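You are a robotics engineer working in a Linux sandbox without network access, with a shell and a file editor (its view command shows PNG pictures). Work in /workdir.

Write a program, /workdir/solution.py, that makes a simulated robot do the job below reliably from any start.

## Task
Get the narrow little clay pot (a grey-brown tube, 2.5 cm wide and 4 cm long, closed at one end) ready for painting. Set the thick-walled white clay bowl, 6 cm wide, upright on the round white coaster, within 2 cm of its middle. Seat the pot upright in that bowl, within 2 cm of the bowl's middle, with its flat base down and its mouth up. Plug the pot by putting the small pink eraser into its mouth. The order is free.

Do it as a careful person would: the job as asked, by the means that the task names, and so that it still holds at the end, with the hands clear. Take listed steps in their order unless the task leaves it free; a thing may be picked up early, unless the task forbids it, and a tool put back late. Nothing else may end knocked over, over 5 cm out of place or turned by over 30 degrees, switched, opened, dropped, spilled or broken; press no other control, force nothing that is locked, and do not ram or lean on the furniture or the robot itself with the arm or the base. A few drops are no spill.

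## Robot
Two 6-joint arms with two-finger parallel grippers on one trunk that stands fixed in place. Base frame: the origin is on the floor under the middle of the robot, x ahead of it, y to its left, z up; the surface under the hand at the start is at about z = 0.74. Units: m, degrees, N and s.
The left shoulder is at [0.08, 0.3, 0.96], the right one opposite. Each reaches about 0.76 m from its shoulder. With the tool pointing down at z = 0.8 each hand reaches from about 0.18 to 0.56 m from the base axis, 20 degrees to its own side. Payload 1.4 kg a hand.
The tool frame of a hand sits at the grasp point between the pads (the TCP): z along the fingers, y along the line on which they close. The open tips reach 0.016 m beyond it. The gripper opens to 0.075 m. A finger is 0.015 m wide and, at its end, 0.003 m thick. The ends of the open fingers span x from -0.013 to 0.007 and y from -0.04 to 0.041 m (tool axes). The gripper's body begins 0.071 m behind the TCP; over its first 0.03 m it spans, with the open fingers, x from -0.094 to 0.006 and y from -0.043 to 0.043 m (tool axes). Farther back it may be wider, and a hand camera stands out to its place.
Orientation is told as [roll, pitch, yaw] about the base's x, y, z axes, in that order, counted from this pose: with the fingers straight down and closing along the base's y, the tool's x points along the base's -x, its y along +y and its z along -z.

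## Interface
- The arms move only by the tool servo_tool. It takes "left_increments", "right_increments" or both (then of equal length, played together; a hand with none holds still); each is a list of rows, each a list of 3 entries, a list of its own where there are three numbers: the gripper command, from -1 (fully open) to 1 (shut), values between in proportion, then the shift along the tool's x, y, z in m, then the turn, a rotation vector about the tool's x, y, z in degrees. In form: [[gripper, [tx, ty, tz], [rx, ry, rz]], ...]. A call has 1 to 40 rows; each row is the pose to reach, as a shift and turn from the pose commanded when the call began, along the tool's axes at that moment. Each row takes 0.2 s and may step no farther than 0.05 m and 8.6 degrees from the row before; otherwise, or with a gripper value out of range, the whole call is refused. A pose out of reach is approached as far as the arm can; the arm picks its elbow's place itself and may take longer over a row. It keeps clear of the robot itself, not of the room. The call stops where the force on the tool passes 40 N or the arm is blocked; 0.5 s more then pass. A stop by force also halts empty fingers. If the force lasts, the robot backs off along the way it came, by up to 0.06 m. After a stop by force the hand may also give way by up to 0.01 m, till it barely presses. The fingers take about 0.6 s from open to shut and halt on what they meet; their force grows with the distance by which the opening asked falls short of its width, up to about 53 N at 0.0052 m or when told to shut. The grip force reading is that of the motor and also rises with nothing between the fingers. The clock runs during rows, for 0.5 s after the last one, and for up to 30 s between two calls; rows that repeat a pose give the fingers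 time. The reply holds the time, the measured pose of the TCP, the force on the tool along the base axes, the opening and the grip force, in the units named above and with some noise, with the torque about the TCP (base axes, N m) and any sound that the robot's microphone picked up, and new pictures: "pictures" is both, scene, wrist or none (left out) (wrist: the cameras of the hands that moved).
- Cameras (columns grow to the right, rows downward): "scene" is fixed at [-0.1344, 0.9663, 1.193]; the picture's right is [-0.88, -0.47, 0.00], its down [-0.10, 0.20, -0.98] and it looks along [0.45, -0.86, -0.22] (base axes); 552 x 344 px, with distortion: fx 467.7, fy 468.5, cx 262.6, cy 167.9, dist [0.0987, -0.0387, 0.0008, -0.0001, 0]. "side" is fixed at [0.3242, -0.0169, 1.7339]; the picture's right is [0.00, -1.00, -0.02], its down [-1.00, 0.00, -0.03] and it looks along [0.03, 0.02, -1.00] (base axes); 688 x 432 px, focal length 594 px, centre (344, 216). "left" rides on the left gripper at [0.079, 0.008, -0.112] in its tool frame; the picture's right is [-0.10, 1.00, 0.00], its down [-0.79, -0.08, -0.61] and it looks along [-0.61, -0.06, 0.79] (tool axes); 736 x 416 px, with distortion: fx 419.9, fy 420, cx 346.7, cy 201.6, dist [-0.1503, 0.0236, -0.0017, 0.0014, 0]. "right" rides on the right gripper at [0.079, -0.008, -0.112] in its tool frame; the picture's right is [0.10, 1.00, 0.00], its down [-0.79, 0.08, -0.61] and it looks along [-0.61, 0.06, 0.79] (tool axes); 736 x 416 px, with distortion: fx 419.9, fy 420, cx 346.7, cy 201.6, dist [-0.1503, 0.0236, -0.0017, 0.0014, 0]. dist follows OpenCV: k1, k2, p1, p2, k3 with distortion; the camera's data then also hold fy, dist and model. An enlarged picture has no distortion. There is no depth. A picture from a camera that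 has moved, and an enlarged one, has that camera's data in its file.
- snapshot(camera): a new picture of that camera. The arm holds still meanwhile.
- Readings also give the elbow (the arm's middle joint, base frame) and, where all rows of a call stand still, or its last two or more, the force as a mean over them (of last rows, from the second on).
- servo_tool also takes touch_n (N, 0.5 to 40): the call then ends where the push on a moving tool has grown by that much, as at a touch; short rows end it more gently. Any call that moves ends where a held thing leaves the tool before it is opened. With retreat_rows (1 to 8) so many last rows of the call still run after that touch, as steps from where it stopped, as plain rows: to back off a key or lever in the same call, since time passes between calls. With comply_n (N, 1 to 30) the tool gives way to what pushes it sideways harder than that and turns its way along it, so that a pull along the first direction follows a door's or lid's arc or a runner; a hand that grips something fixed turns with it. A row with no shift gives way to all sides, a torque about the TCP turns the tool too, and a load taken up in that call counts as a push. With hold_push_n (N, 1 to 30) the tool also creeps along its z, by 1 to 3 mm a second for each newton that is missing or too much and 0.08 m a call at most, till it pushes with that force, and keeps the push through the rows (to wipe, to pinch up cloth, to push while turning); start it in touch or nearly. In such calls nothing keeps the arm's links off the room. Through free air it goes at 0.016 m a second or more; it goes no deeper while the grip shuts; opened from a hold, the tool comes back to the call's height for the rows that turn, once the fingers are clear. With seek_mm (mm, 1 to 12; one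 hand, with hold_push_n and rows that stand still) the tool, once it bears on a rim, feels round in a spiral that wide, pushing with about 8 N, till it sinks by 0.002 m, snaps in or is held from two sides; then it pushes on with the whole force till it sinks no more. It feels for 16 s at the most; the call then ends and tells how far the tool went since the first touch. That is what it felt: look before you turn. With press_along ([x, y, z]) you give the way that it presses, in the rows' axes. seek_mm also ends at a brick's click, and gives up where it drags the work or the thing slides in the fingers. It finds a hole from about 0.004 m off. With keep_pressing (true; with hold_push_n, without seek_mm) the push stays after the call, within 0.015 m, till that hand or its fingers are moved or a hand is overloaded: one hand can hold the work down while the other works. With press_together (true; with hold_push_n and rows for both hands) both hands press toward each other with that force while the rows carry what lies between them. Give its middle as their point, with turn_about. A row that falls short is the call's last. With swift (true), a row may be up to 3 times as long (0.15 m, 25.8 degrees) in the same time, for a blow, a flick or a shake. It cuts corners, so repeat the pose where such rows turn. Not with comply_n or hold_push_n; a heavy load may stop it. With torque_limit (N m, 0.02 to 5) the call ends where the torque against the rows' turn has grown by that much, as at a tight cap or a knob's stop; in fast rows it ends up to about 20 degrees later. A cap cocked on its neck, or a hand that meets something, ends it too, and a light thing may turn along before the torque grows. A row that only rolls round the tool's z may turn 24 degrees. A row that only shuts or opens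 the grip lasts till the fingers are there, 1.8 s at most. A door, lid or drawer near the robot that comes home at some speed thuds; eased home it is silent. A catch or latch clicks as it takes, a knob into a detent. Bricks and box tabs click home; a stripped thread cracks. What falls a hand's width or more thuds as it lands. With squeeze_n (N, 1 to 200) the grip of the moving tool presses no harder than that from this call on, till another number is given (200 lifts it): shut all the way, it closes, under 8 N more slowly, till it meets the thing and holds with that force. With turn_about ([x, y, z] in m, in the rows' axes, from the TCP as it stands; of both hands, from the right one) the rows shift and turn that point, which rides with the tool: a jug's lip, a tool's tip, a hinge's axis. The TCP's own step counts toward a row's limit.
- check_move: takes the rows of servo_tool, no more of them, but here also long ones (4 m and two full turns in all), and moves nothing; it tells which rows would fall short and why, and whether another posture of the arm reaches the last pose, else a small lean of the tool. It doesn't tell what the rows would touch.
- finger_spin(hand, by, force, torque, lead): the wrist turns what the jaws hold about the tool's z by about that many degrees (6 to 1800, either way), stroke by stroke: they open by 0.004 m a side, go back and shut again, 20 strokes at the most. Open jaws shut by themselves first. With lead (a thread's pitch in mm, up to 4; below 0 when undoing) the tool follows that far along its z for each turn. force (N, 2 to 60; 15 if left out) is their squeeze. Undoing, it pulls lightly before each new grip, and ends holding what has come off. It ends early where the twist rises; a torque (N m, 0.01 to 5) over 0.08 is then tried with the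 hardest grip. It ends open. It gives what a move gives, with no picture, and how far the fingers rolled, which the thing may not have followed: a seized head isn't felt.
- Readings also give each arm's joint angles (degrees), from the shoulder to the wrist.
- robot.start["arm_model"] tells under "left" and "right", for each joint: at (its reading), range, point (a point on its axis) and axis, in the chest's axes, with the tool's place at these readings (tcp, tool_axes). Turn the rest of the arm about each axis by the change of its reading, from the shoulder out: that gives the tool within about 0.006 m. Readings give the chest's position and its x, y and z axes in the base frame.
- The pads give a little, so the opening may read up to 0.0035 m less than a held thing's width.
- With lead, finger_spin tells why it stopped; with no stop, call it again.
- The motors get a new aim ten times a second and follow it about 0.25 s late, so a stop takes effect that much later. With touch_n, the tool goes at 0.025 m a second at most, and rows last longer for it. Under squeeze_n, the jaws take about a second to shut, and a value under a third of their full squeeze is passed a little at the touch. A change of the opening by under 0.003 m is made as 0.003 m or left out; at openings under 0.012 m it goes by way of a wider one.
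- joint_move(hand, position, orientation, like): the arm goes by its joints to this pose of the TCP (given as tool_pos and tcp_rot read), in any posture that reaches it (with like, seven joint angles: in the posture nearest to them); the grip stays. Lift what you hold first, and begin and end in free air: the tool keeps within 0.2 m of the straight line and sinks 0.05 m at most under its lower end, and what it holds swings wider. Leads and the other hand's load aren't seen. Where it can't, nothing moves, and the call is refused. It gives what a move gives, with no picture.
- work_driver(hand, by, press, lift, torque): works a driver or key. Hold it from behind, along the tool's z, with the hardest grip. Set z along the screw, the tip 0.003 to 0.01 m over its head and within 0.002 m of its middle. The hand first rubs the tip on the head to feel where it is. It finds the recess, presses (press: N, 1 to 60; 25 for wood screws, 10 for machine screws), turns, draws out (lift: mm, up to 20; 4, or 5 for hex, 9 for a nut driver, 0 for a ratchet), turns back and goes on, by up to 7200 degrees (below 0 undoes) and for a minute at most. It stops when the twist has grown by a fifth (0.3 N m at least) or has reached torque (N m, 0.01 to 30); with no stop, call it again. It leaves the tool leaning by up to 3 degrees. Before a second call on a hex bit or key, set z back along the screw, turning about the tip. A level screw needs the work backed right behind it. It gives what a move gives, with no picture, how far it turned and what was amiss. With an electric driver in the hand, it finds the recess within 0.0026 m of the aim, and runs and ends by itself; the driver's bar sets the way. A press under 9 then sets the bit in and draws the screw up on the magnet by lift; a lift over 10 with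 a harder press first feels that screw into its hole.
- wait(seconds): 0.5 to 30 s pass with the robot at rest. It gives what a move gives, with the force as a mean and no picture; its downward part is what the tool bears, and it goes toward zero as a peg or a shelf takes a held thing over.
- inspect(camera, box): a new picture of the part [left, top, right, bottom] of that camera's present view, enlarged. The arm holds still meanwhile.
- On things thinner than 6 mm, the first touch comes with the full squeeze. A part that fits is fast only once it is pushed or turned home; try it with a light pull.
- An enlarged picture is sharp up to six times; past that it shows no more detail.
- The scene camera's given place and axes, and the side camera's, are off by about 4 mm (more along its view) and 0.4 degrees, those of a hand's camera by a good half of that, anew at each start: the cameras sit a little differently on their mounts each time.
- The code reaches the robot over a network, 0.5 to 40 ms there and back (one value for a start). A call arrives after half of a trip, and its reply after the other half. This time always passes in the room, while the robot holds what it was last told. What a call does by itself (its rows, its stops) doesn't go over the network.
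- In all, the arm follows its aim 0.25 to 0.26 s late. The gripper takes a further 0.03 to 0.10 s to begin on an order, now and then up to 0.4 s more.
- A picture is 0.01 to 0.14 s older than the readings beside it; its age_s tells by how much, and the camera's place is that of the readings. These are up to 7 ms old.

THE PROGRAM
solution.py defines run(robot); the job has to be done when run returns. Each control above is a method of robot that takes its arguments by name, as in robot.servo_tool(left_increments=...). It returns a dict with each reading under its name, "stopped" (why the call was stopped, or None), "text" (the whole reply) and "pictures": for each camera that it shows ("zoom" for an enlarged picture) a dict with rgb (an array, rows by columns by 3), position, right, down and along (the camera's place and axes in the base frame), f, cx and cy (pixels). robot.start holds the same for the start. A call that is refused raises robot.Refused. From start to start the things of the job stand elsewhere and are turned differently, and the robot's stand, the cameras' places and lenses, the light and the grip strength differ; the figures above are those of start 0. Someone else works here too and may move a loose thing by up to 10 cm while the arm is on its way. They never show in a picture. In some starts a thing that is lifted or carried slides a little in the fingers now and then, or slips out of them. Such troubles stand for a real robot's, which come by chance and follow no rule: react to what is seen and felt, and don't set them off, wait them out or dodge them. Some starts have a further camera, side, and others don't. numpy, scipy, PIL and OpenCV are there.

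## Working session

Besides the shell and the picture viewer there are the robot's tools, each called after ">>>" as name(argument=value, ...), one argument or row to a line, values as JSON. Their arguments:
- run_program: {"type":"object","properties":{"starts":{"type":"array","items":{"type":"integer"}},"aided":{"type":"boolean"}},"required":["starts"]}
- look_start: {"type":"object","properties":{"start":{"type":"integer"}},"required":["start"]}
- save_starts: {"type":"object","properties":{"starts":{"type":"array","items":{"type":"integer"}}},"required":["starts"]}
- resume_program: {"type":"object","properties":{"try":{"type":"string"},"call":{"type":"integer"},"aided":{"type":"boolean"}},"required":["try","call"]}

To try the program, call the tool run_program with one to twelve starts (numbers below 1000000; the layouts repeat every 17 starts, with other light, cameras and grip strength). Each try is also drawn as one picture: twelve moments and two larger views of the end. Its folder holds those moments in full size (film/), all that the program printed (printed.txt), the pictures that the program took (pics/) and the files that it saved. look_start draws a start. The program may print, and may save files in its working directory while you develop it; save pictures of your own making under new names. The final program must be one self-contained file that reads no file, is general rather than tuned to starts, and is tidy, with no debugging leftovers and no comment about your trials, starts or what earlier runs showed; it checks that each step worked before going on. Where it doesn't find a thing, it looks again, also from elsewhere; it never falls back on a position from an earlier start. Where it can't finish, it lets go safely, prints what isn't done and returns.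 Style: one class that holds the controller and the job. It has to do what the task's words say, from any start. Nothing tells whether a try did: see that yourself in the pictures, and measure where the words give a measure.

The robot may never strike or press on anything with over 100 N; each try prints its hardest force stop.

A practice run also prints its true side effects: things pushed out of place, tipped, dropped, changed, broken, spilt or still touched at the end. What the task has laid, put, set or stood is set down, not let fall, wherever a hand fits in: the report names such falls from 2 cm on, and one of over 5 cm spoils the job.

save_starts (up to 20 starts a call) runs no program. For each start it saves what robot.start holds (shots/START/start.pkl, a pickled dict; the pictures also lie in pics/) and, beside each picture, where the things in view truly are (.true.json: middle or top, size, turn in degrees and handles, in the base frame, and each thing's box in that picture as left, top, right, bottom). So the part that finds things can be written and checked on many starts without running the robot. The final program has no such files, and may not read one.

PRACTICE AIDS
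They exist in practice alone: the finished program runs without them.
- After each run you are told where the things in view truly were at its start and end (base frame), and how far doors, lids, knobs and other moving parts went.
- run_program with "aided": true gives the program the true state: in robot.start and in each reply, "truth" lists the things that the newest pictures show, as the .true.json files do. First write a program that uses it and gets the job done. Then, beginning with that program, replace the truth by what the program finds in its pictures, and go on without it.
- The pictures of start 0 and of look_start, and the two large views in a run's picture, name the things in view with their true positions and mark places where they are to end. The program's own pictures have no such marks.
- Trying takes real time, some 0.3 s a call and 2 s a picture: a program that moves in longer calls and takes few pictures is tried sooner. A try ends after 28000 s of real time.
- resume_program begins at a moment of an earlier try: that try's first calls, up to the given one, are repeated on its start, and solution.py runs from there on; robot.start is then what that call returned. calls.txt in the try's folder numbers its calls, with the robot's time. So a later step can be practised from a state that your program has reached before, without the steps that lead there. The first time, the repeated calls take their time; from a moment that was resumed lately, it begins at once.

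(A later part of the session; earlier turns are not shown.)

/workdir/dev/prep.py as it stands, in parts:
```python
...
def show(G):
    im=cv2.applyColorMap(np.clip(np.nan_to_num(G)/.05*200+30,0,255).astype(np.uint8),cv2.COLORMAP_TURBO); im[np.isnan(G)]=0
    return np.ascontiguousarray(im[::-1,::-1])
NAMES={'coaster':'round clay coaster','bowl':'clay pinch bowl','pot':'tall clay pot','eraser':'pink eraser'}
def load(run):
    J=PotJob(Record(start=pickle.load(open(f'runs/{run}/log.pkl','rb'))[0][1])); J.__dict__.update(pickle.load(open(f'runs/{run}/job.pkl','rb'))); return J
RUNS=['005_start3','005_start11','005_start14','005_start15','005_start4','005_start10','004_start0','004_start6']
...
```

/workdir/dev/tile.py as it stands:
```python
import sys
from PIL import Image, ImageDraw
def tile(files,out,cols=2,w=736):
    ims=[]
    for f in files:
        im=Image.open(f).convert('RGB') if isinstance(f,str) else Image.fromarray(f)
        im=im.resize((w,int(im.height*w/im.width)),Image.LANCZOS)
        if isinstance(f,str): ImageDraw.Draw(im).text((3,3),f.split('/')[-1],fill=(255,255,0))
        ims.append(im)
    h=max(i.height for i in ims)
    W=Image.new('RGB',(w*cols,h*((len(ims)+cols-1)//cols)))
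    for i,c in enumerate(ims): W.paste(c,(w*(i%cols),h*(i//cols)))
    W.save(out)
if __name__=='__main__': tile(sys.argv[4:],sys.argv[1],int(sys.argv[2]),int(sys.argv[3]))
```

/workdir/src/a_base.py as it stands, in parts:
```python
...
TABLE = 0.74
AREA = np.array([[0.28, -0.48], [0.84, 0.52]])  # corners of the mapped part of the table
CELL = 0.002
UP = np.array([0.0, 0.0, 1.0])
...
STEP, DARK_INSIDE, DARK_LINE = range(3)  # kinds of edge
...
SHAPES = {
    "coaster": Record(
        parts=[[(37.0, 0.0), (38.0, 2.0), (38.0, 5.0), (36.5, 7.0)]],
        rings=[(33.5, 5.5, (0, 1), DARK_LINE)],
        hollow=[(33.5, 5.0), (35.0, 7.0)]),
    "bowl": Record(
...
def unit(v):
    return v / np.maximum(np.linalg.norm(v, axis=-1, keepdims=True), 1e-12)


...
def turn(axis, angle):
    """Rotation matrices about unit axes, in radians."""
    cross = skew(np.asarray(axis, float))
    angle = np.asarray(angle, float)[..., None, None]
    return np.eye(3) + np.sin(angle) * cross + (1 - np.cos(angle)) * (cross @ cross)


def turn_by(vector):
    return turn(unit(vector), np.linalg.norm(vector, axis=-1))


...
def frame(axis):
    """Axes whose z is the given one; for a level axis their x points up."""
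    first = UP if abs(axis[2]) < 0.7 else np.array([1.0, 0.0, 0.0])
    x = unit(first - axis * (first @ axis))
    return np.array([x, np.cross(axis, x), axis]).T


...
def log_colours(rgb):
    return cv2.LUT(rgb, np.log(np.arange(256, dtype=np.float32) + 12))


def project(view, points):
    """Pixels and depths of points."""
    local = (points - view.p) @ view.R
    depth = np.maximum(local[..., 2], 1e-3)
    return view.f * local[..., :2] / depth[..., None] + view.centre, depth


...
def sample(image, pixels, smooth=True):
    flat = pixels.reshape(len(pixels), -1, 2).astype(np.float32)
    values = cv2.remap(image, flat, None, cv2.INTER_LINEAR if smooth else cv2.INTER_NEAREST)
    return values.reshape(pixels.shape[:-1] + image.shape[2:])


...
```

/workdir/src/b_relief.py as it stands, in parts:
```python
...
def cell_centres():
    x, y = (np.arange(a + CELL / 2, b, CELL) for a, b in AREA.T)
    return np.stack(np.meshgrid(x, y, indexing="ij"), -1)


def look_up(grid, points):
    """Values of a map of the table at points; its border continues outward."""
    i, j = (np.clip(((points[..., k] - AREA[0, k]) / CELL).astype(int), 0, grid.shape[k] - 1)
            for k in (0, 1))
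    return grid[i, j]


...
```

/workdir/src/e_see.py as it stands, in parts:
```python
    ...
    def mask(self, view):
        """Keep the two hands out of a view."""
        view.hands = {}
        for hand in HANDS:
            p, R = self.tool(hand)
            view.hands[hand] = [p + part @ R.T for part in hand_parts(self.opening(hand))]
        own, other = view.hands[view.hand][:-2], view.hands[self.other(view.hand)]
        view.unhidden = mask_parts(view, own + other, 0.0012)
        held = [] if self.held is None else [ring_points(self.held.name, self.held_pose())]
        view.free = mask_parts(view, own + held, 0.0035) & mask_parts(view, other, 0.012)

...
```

View /workdir/view/a.png

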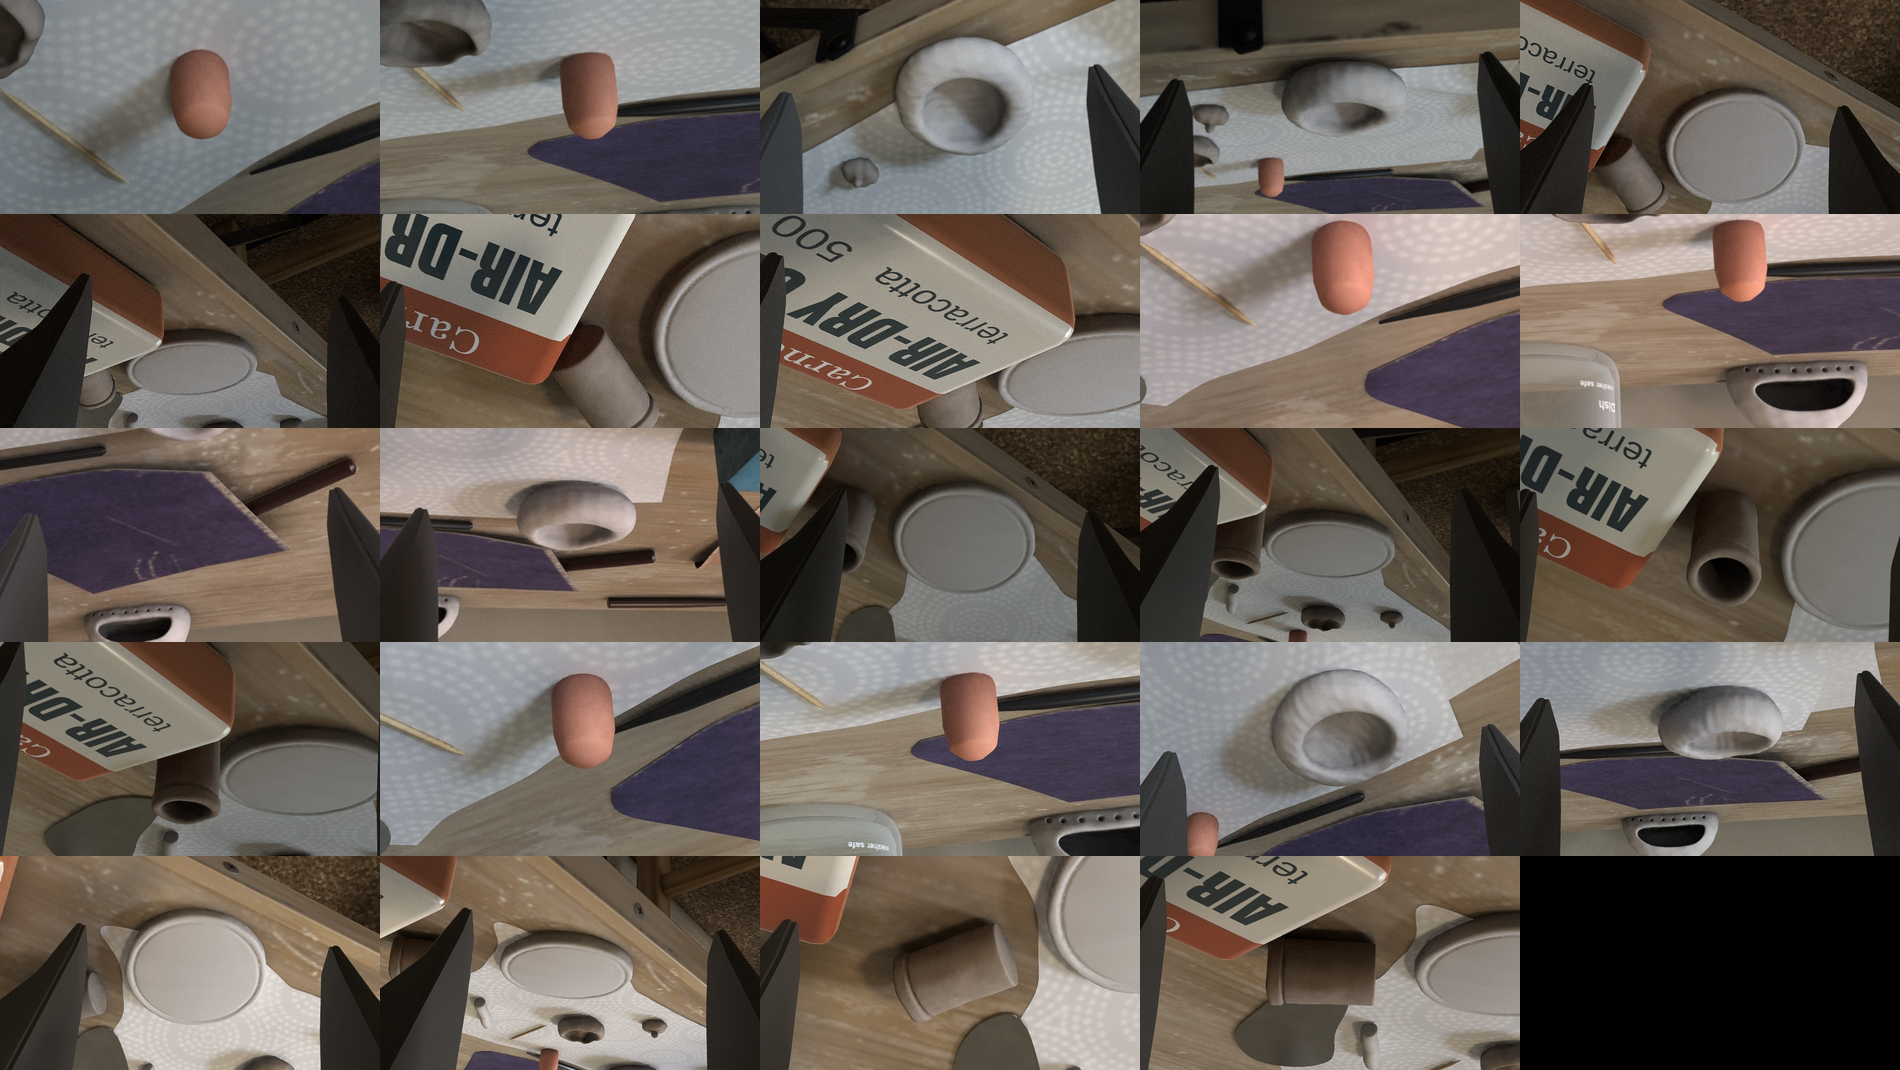

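```bash
cd /workdir && cat > src/c_things.py <<'E'


# ---------------------------------------------------------------- things

def height_of(name):
    return SHAPES[name].parts[-1][-1][1] / 1000


def radius_of(name):
    return max(r for part in SHAPES[name].parts for r, _ in part) / 1000


def floor_of(name):
    return SHAPES[name].hollow[0][1] / 1000


def make_pose(p, axis=UP):
    """A thing's pose: the middle of its base, and the axis from there to its top."""
    return Record(p=np.array(p, float), axis=unit(np.array(axis, float)))


def on_axis(pose, height):
    return pose.p + height * pose.axis


def middle(name, pose):
    return on_axis(pose, height_of(name) / 2)


def resting(name, place, axis=UP):
    """The pose of a thing that rests on the table with its middle over a place."""
    rise = height_of(name) / 2 if abs(axis[2]) > 0.7 else radius_of(name) - 0.0004
    return make_pose(np.r_[place[:2], TABLE + rise] - height_of(name) / 2 * np.array(axis), axis)


def lathe(profile, pose, count=48):
    """Rings of points around a pose's axis, for a profile in mm."""
    r, h = np.array(profile, float).T[:, :, None] / 1000
    angle = np.linspace(0, 2 * np.pi, count, endpoint=False)
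    local = np.stack([r * np.cos(angle), r * np.sin(angle), h + 0 * angle], -1)
    return pose.p + local @ frame(pose.axis).T


def hull_points(name, pose):
    return lathe(np.concatenate(SHAPES[name].parts), pose, 24).reshape(-1, 3)


def resample(line, lengths, spacing):
    """Evenly spaced points along a line whose pieces have the given lengths."""
    along = np.r_[0, np.cumsum(lengths)]
    even = np.arange(spacing / 2, along[-1], spacing)
    return np.stack([np.interp(even, along, column) for column in line.T], -1)


def heights_of(name, pose):
    """A relief that holds only this thing."""
    shape = SHAPES[name]
    profile = np.array([(0, 0)] + sum(shape.parts, []) + shape.hollow[::-1], float)
    profile = np.vstack([profile, (0, profile[-1, 1])])
    profile = resample(profile, np.linalg.norm(np.diff(profile, axis=0), axis=1), 1.0)
    points = lathe(profile, pose, 180).reshape(-1, 3)
    relief = np.zeros(cell_centres().shape[:2])
    np.maximum.at(relief, cell_index(points), points[:, 2] - TABLE)
    return relief


def footprint(name, pose, margin):
    size = 2 * int(round(margin / CELL)) + 1
    disc = cv2.getStructuringElement(cv2.MORPH_ELLIPSE, (size, size))
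    return cv2.dilate(np.uint8(heights_of(name, pose) > 0), disc) > 0


def outline(name, pose, view):
    """Points on a thing's edges as the view sees them, with their normals there and kinds."""
    shape, pieces, hulls = SHAPES[name], [], []
    spacing = 0.06 * radius_of(name) + 0.0005

    def add(line, kind, shown):
        """A closed line whose outside lies to the right in the picture."""
        pixels, depth = project(view, np.vstack([line, line[:1]]))
        lengths = np.linalg.norm(np.diff(pixels, axis=0), axis=1) * depth.mean() / view.f
        even = resample(np.c_[np.vstack([line, line[:1]]), pixels], lengths, spacing)
        tangents = unit(np.roll(even[:, 3:], -1, 0) - np.roll(even[:, 3:], 1, 0))
        normals = tangents[:, ::-1] * [1, -1]
        normals *= np.sign(((even[:, 3:] - even[:, 3:].mean(0)) * normals).sum())
        keep = shown(even[:, :3], even[:, 3:])
        pieces.append(np.c_[even[:, :3], normals, np.full(len(even), kind)][keep])

    for part in shape.parts:
        points = lathe(part, pose).reshape(-1, 3)
        pixels = np.float32(project(view, points)[0])
        corners = cv2.convexHull(pixels, returnPoints=False)[:, 0]
        hulls.append((points[corners], pixels[corners]))
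    for line, _ in hulls:
        add(line, STEP, lambda points, pixels: np.array([
            all(cv2.pointPolygonTest(other, tuple(pixel), False) < 0
                for other_line, other in hulls if other_line is not line) for pixel in pixels], bool))
    for radius, height, (outward, upward), kind in shape.rings:
        def facing(points, pixels):
            normals = outward * unit(points - on_axis(pose, height / 1000)) + upward * pose.axis
            return (unit(normals) * unit(view.p - points)).sum(1) > 0.3
        add(lathe([(radius, height)], pose)[0], kind, facing)
    pieces = np.vstack(pieces)
    return pieces[:, :3], pieces[:, 3:5], pieces[:, 5]


def in_sight(view, points, relief):
    """Which points are hidden neither by a hand nor by the relief."""
    pixels, depth = project(view, points)
    rays = points[:, None] + unit(view.p - points)[:, None] * np.arange(0.004, 0.09, 0.002)[:, None]
    clear = (look_up(relief, rays) + TABLE < np.maximum(rays[..., 2], TABLE + 0.01)).all(1)
    return clear & (sample(view.unhidden, pixels, smooth=False) > 0) & (depth > 0.03)


def find_edges(view, points, normals, kinds, reach):
    """The four clearest edges across each point: offsets (m), weights, and change with a shift."""
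    pixels, depth = project(view, points)
    scale = view.f / depth.mean()
    step = max(0.7, 0.00015 * scale)
    offsets = step * np.arange(-int(reach * scale / step) - 3, int(reach * scale / step) + 4)
    tangents = normals[:, ::-1] * [1, -1]
    grid = pixels[:, None] + normals[:, None] * offsets[:, None]
    colours = np.mean([log_colours(sample(view.rgb, grid + tangents[:, None] * side * scale))
                       for side in np.linspace(-0.0008, 0.0008, 7)], 0)
    slope = ndimage.gaussian_filter1d(colours, 1.3, 1, order=1)
    tint = slope - slope.mean(2, keepdims=True)
    strength = np.sqrt(slope.mean(2) ** 2 + 3 * (tint ** 2).sum(2))
    strength[kinds == DARK_INSIDE] = slope.mean(2)[kinds == DARK_INSIDE]
    width = max(1.3, 0.0004 * scale / step)
    line = ndimage.gaussian_filter1d(colours.mean(2), width, 1, order=2) * width
    strength[kinds == DARK_LINE] = line[kinds == DARK_LINE]
    strength = np.maximum(strength, 0)
    sharp = strength - 0.7 * ndimage.uniform_filter1d(strength, 13, 1)
    before, at, after = strength[:, :-2], strength[:, 1:-1], strength[:, 2:]
    peaks = np.maximum(sharp[:, 1:-1], 0) * ((at > before) & (at >= after))
    peaks *= sample(view.unhidden, grid[:, 1:-1], smooth=False)
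    between = 0.5 * (before - after) / np.minimum(before + after - 2 * at, -1e-9)
    best = np.argsort(-peaks, 1)[:, :4]
    weights = np.take_along_axis(peaks, best, 1) ** 2
    places = np.take_along_axis(offsets[1:-1] + step * np.clip(between, -1, 1), best, 1)
    across = np.c_[normals, -(normals * (pixels - view.centre)).sum(1) / view.f] @ view.R.T
    return places * depth[:, None] / view.f, weights / (weights + 0.008 ** 2), across


def match_edges(offsets, weights, change, start, tolerance, search):
    """The parameters (in standard deviations of their prior) that put most points on edges."""
    def nearness(moves, width):
        gaps = offsets - (moves @ change.T)[..., None]
        return weights * np.exp(-0.5 * (gaps / width) ** 2)

    worth = min(1.0, 60 / len(offsets)) * 0.3
    best = start
    if search:
        trials = np.random.default_rng(0).normal(size=(500, len(start))) * 1.3
        values = worth * nearness(trials - start, 2 * tolerance).max(2).sum(1)
        best = trials[np.argmax(4 * values - 0.5 * (trials ** 2).sum(1))]
    for width in tolerance * np.array([2, 2, 1.5, 1.5, 1, 1, 1, 1]):
        shares = nearness(best - start, width)
        shares /= shares.sum(1, keepdims=True) + 0.15
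        weighted = change.T * worth / tolerance ** 2
        best = np.linalg.solve((weighted * shares.sum(1)) @ change + np.eye(len(start)),
                               weighted @ (shares * (offsets + (change @ start)[:, None])).sum(1))
    return best, nearness(best - start, tolerance).max(1)


def fit_thing(name, pose, views, spread, relief, tolerance=0.0005):
    """The pose that fits the views, the share of its edges that are found, and their count.

    The columns of spread are the likely shifts of the thing's middle, and turns about it."""
    moves, fitted = np.zeros(spread.shape[1]), pose
    for search in (True, False, False):
        found = []
        for view in views:
            points, normals, kinds = outline(name, fitted, view)
            seen = in_sight(view, points, relief)
            if seen.sum() > 5:
                reach = 3 * tolerance + (2.5 * np.abs(spread[:3]).max() if search else 0.0005)
                offsets, weights, across = find_edges(view, points[seen], normals[seen], kinds[seen], reach)
                levers = np.cross(points[seen] - middle(name, fitted), across)
                found.append((offsets, weights, np.c_[across, levers] @ spread))
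        if not found:
            return Record(pose=pose, share=0.0, count=0)
        moves, hits = match_edges(*map(np.concatenate, zip(*found)), moves, tolerance, search)
        step = spread @ moves
        axis = turn_by(step[3:]) @ pose.axis
        fitted = make_pose(middle(name, pose) + step[:3] - axis * height_of(name) / 2, axis)
    return Record(pose=fitted, share=hits.mean(), count=len(hits))


def loose(shift, rise, tilt, yaw=0.0):
    """A spread for a fit in the base frame; angles in degrees."""
    return np.diag(np.r_[shift, shift, rise, np.radians([tilt, tilt, yaw])])
E
python - <<'E'
import re
s=open('/workdir/src/b_relief.py').read()
s=s.replace('''def look_up(grid, points):
    """Values of a map of the table at points; its border continues outward."""
    i, j = (np.clip(((points[..., k] - AREA[0, k]) / CELL).astype(int), 0, grid.shape[k] - 1)
            for k in (0, 1))
    return grid[i, j]
''','''def cell_index(points):
    """The cells under points; the border of the map continues outward."""
    return tuple(((np.clip(points[..., k], low, high - CELL / 2) - low) / CELL).astype(int)
                 for k, (low, high) in enumerate(AREA.T))


def look_up(relief, points):
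    return relief[cell_index(points)]
''')
open('/workdir/src/b_relief.py','w').write(s)
s=open('/workdir/src/e_see.py').read()
s=s.replace('ring_points','hull_points')
open('/workdir/src/e_see.py','w').write(s)
E
cat > dev/fit.py <<'E'
import sys; sys.path.insert(0,'/workdir/dev')
from prep import *
from tile import tile
def draw(view,name,pose,relief=None,up=1,half=None):
    pts,n,k=outline(name,pose,view); px=project(view,pts)[0]
    seen=in_sight(view,pts,relief) if relief is not None else np.ones(len(px),bool)
    c=project(view,middle(name,pose)); r=(half or radius_of(name)*1.1+height_of(name)*.4)*view.f/c[1]; S=300
    s=S/2/r; M=np.array([[s,0,S/2-s*c[0][0]],[0,s,S/2-s*c[0][1]]])
    im=cv2.warpAffine(view.rgb,M,(S,S),flags=cv2.INTER_CUBIC); im=np.uint8(np.clip(im*(200/max(np.percentile(im,97),1)),0,255))
    for p,kk,ss in zip(px@M[:,:2].T+M[:,2],k,seen):
        cv2.circle(im,(int(p[0]*16),int(p[1]*16)),16,[(0,255,0),(0,255,255),(255,255,0)][int(kk)] if ss else (255,0,0),-1,cv2.LINE_AA,4)
    return im
if __name__=='__main__':
  for run in RUNS[:1]:
    J=load(run); print(J.truth[NAMES['pot']],J.truth[NAMES['bowl']])
  for run in RUNS:
    J=load(run); print(run,J.truth[NAMES['pot']])
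E
python dev/fit.py
```

```text
{'name': 'tall clay pot', 'centre': [0.547, -0.115, 0.752], 'size': [0.025, 0.025, 0.04], 'yaw': -27.0, 'tilt': 88, 'foot_top_z': [0.735, 0.769]} {'name': 'clay pinch bowl', 'centre': [0.488, 0.14, 0.751], 'size': [0.059, 0.058, 0.02], 'yaw': -179.0, 'tilt': 1, 'foot_top_z': [0.741, 0.761]}
005_start3 {'name': 'tall clay pot', 'centre': [0.547, -0.115, 0.752], 'size': [0.025, 0.025, 0.04], 'yaw': -27.0, 'tilt': 88, 'foot_top_z': [0.735, 0.769]}
005_start11 {'name': 'tall clay pot', 'centre': [0.562, -0.066, 0.76], 'size': [0.025, 0.025, 0.04], 'yaw': -84.0, 'tilt': 0, 'foot_top_z': [0.74, 0.78]}
005_start14 {'name': 'tall clay pot', 'centre': [0.556, -0.009, 0.76], 'size': [0.025, 0.025, 0.04], 'yaw': -73.0, 'tilt': 0, 'foot_top_z': [0.74, 0.78]}
005_start15 {'name': 'tall clay pot', 'centre': [0.553, -0.193, 0.752], 'size': [0.025, 0.025, 0.04], 'yaw': -144.0, 'tilt': 89, 'foot_top_z': [0.737, 0.767]}
005_start4 {'name': 'tall clay pot', 'centre': [0.408, -0.197, 0.753], 'size': [0.025, 0.025, 0.04], 'yaw': -170.0, 'tilt': 88, 'foot_top_z': [0.737, 0.768]}
005_start10 {'name': 'tall clay pot', 'centre': [0.411, -0.069, 0.76], 'size': [0.025, 0.025, 0.04], 'yaw': -75.0, 'tilt': 0, 'foot_top_z': [0.74, 0.78]}
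004_start0 {'name': 'tall clay pot', 'centre': [0.458, -0.097, 0.753], 'size': [0.025, 0.025, 0.04], 'yaw': -170.0, 'tilt': 88, 'foot_top_z': [0.737, 0.768]}
004_start6 {'name': 'tall clay pot', 'centre': [0.507, -0.062, 0.76], 'size': [0.025, 0.025, 0.04], 'yaw': -114.0, 'tilt': 0, 'foot_top_z': [0.74, 0.78]}
```

```bash
cd /workdir && cat >> src/c_things.py <<'E'


def likely_poses(name, relief, count):
    """Resting poses of a thing that the relief looks most like, the likeliest first."""
    axes = [UP] + [turn(UP, a)[:, 0] for a in np.radians(np.arange(0, 180, 15)) if name in LONG]
    centre = cell_centres()[100, 100]
    half = int((max(radius_of(name), height_of(name) / 2) + 0.01) / CELL)
    crop = (slice(100 - half, 101 + half),) * 2
    relief = np.float32(np.pad(np.clip(np.nan_to_num(relief), 0, height_of(name) + 0.012), half))
    costs = []
    for axis in axes:
        pose = resting(name, centre, axis)
        model = cv2.GaussianBlur(cv2.dilate(heights_of(name, pose)[crop], np.ones((2, 2))), (0, 0), 1)
        weight = 0.6 * footprint(name, pose, 0)[crop] + 0.4 * footprint(name, pose, 0.008)[crop]
        costs.append(cv2.matchTemplate(relief, np.float32(model), cv2.TM_SQDIFF, mask=np.float32(weight))
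                     / ((model * weight) ** 2).sum())
    cost = np.min(costs, 0)
    dips = np.argwhere(cost == ndimage.minimum_filter(cost, 9))
    dips = dips[np.argsort(cost[tuple(dips.T)])[:count]]
    return [(resting(name, cell_centres()[i, j], axes[np.argmin([c[i, j] for c in costs])]), cost[i, j])
            for i, j in dips]
E
sed -i 's/^STEP, DARK_INSIDE, DARK_LINE = range(3).*/&\nLONG = ("pot", "eraser")  # the things that can lie on their side/' src/a_base.py
cat > dev/find.py <<'E'
import sys; sys.path.insert(0,'/workdir/dev')
from fit import *
def best_views(views,name,pose,relief,n):
    sc=[]
    for v in views:
        pts=lathe([(radius_of(name)*1e3,height_of(name)*900),(radius_of(name)*1e3,height_of(name)*400)],pose,8).reshape(-1,3)
        sc.append(in_sight(v,pts,relief).mean()*v.f/np.linalg.norm(v.p-pose.p))
    return [views[i] for i in np.argsort(sc)[::-1][:n] if sc[i]>0]
if __name__=='__main__':
  ims=[]; out={}
  for run in RUNS:
    J=load(run); S=J.views[:J.nsurvey]; typ=np.nan_to_num(J.relief[0])
    for name in NAMES:
        t0=time.time(); T=np.array(J.truth[NAMES[name]]['centre']); res=[]
        for pose,cost in likely_poses(name,J.relief[0],5):
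            rel=typ*~footprint(name,pose,.008); V=best_views(S,name,pose,rel,6)
            for sg in ([1,-1] if name=='pot' else [1]):
                ps=resting(name,middle(name,pose),pose.axis*sg)
                f=fit_thing(name,ps,V,loose(.003,.0007,.5,10),rel,.0007)
                res.append((cost,f,np.linalg.norm((middle(name,f.pose)-T)[:2]),V,rel))
        print(run,name,'%.1fs'%(time.time()-t0),' | '.join('%s%.2f %.2f'%('*' if d<.012 else '',c,f.share) for c,f,d,_,_ in res))
        c,f,d,V,rel=max([r for r in res if r[2]<.012] or res,key=lambda r:r[1].share)
        print('      err',(middle(name,f.pose)-T)*1e3,f.pose.axis); out[run,name]=f.pose
        ims.append(draw(V[0],name,f.pose,rel))
  pickle.dump(out,open('dev/poses.pkl','wb'))
  tile(ims,'view/a.png',8,240)
E
python dev/find.py
```

```text
005_start3 coaster 0.3s 0.08 0.43 | 0.18 0.17 | 0.23 0.20 | 0.25 0.20 | 0.50 0.17
      err [-9.82 -7.04 -0.04] [-0. -0.  1.]
005_start3 bowl 0.3s *0.09 0.50 | 0.23 0.22 | 0.36 0.17 | 0.37 0.18 | 0.42 0.17
      err [-5.41 -6.66 -0.76] [-0. -0.  1.]
005_start3 pot 0.8s 0.07 0.70 | 0.07 0.58 | 0.11 0.41 | 0.11 0.40 | 0.11 0.34 | 0.11 0.24 | 0.11 0.23 | 0.11 0.25 | 0.12 0.38 | 0.12 0.38
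      err [-10.48  -8.44   0.04] [0.58 0.81 0.  ]
005_start3 eraser 0.3s *0.04 0.92 | 0.11 0.31 | 0.12 0.37 | 0.12 0.34 | 0.12 0.75
      err [-5.88 -9.29 -0.89] [ 0. -0.  1.]
005_start11 coaster 0.3s 0.08 0.45 | 0.19 0.21 | 0.29 0.18 | 0.39 0.13 | 0.46 0.22
      err [ 8.62 -9.64  0.17] [-0.  0.  1.]
005_start11 bowl 0.3s 0.11 0.40 | 0.24 0.23 | 0.40 0.20 | 0.50 0.20 | 0.52 0.19
      err [ 15.93 -12.44  -1.3 ] [ 0. -0.  1.]
005_start11 pot 0.8s 0.11 0.25 | 0.11 0.28 | 0.11 0.43 | 0.11 0.41 | 0.12 0.40 | 0.12 0.40 | 0.14 0.25 | 0.14 0.24 | 0.14 0.32 | 0.14 0.30
      err [-32.18 368.24  -8.22] [-0.06  1.    0.  ]
005_start11 eraser 0.3s 0.08 0.91 | 0.11 0.32 | 0.12 0.41 | 0.14 0.32 | 0.18 0.23
      err [ 12.66 -13.09  -1.05] [0. 0. 1.]
005_start14 coaster 0.3s *0.08 0.38 | 0.25 0.26 | 0.27 0.20 | 0.35 0.20 | 0.35 0.21
      err [-9.13  1.94  0.12] [-0.  0.  1.]
005_start14 bowl 0.3s *0.09 0.39 | 0.20 0.20 | 0.39 0.19 | 0.51 0.18 | 0.51 0.19
      err [-10.3    5.57  -1.19] [ 0. -0.  1.]
005_start14 pot 0.9s 0.10 0.38 | 0.10 0.36 | 0.11 0.31 | 0.11 0.31 | 0.11 0.29 | 0.11 0.25 | 0.11 0.23 | 0.11 0.24 | 0.11 0.20 | 0.11 0.19
      err [-53.36 371.59  -8.24] [-0.08  1.   -0.  ]
005_start14 eraser 0.3s *0.06 0.88 | 0.11 0.32 | 0.12 0.33 | 0.13 0.37 | 0.15 0.29
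      err [-10.53   1.83  -1.16] [0. 0. 1.]
005_start15 coaster 0.3s *0.04 0.50 | 0.19 0.22 | 0.19 0.19 | 0.20 0.21 | 0.32 0.24
      err [ 2.11 -1.79  0.01] [-0.  0.  1.]
005_start15 bowl 0.3s *0.09 0.40 | 0.17 0.22 | 0.21 0.20 | 0.22 0.22 | 0.22 0.17
      err [ 4.63  0.92 -0.73] [-0. -0.  1.]
005_start15 pot 0.9s *0.03 0.53 | *0.03 0.63 | 0.11 0.28 | 0.11 0.29 | 0.11 0.36 | 0.11 0.36 | 0.12 0.24 | 0.12 0.23 | 0.12 0.35 | 0.12 0.38
      err [ 1.1  -3.35 -0.32] [ 0.7  -0.72  0.  ]
005_start15 eraser 0.3s *0.08 0.83 | 0.10 0.42 | 0.12 0.35 | 0.13 0.39 | 0.13 0.33
      err [ 3.46 -3.31 -0.73] [0. 0. 1.]
005_start4 coaster 0.3s *0.04 0.54 | 0.16 0.22 | 0.19 0.22 | 0.31 0.13 | 0.36 0.23
      err [-1.76 -7.33  0.07] [-0. -0.  1.]
005_start4 bowl 0.3s *0.07 0.44 | 0.15 0.22 | 0.16 0.17 | 0.16 0.20 | 0.17 0.20
      err [-0.95 -5.78 -1.15] [-0.  0.  1.]
005_start4 pot 0.8s *0.03 0.63 | *0.03 0.47 | 0.11 0.35 | 0.11 0.35 | 0.11 0.21 | 0.11 0.23 | 0.12 0.33 | 0.12 0.34 | 0.13 0.30 | 0.13 0.27
      err [-2.89 -8.86 -0.71] [0.03 1.   0.  ]
005_start4 eraser 0.4s *0.05 0.86 | 0.11 0.37 | 0.11 0.31 | 0.12 0.30 | 0.13 0.28
      err [ 0.37 -8.91 -0.94] [ 0. -0.  1.]
005_start10 coaster 0.3s 0.04 0.49 | 0.21 0.20 | 0.21 0.19 | 0.28 0.22 | 0.40 0.20
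      err [-12.03  -2.08   0.48] [-0.    0.01  1.  ]
005_start10 bowl 0.3s *0.11 0.55 | 0.21 0.24 | 0.42 0.18 | 0.45 0.23 | 0.52 0.12
      err [-11.64  -1.36  -1.09] [-0. -0.  1.]
005_start10 pot 0.9s 0.13 0.23 | 0.13 0.21 | 0.16 0.29 | 0.16 0.28 | 0.19 0.24 | 0.19 0.26 | 0.20 0.19 | 0.20 0.15 | 0.21 0.20 | 0.21 0.22
      err [ -7.19 376.63  -8.04] [0.98 0.18 0.  ]
005_start10 eraser 0.3s *0.07 0.90 | 0.09 0.33 | 0.11 0.32 | 0.14 0.38 | 0.14 0.33
      err [-10.93  -1.18  -1.08] [-0.  0.  1.]
004_start0 coaster 0.3s *0.09 0.42 | 0.23 0.24 | 0.36 0.22 | 0.58 0.15 | 0.60 0.10
      err [ 1.14 -5.94  0.15] [-0.  0.  1.]
004_start0 bowl 0.2s *0.07 0.40 | 0.32 0.19 | 0.43 0.15 | 0.44 0.15 | 0.51 0.18
      err [ 4.   -4.99 -1.01] [ 0. -0.  1.]
004_start0 pot 0.9s *0.04 0.56 | *0.04 0.41 | 0.12 0.28 | 0.12 0.22 | 0.12 0.24 | 0.12 0.28 | 0.13 0.23 | 0.13 0.24 | 0.14 0.26 | 0.14 0.24
      err [ 0.27 -7.11 -0.68] [0.03 1.   0.  ]
004_start0 eraser 0.3s *0.05 0.83 | 0.12 0.33 | 0.13 0.38 | 0.14 0.37 | 0.15 0.25
      err [ 4.38 -7.2  -1.06] [ 0. -0.  1.]
004_start6 coaster 0.3s *0.23 0.46 | 0.34 0.20 | 0.43 0.23 | 0.60 0.18 | 0.63 0.19
      err [5.21 1.44 0.25] [-0.  0.  1.]
004_start6 bowl 0.3s *0.09 0.55 | 0.47 0.16 | 0.51 0.22 | 0.51 0.21 | 0.60 0.18
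      err [ 3.8   1.1  -0.91] [-0. -0.  1.]
004_start6 pot 0.8s 0.11 0.47 | 0.11 0.46 | 0.12 0.30 | 0.12 0.26 | 0.13 0.37 | 0.13 0.40 | 0.13 0.26 | 0.13 0.24 | 0.13 0.30 | 0.13 0.31
      err [-37.45 374.72  -8.01] [-0.06  1.   -0.  ]
004_start6 eraser 0.3s *0.10 0.83 | 0.10 0.38 | 0.12 0.34 | 0.14 0.37 | 0.14 0.31
      err [ 5.07  1.05 -1.22] [ 0. -0.  1.]
```

```bash
cd /workdir && cat > dev/t.py <<'E'
import sys; sys.path.insert(0,'/workdir/dev')
from fit import *
P=pickle.load(open('dev/poses.pkl','rb')); ims=[]
for k in (0,1):
  for run in RUNS:
    J=load(run); off=middle('coaster',P[run,'coaster'])-J.truth[NAMES['coaster']]['centre']
    i,j=cell_index(np.array(J.truth[NAMES['pot']]['centre'])+off)
    ims.append(cv2.resize(show(J.relief[k][i-25:i+25,j-25:j+25])[...,::-1],(240,240),interpolation=0))
tile(ims,'view/b.png',8,240)
a=cv2.imread('view/a.png');b=cv2.imread('view/b.png');cv2.imwrite('view/b.png',np.vstack([a,b]))
E
python dev/t.py
```

```text
(no output)
```

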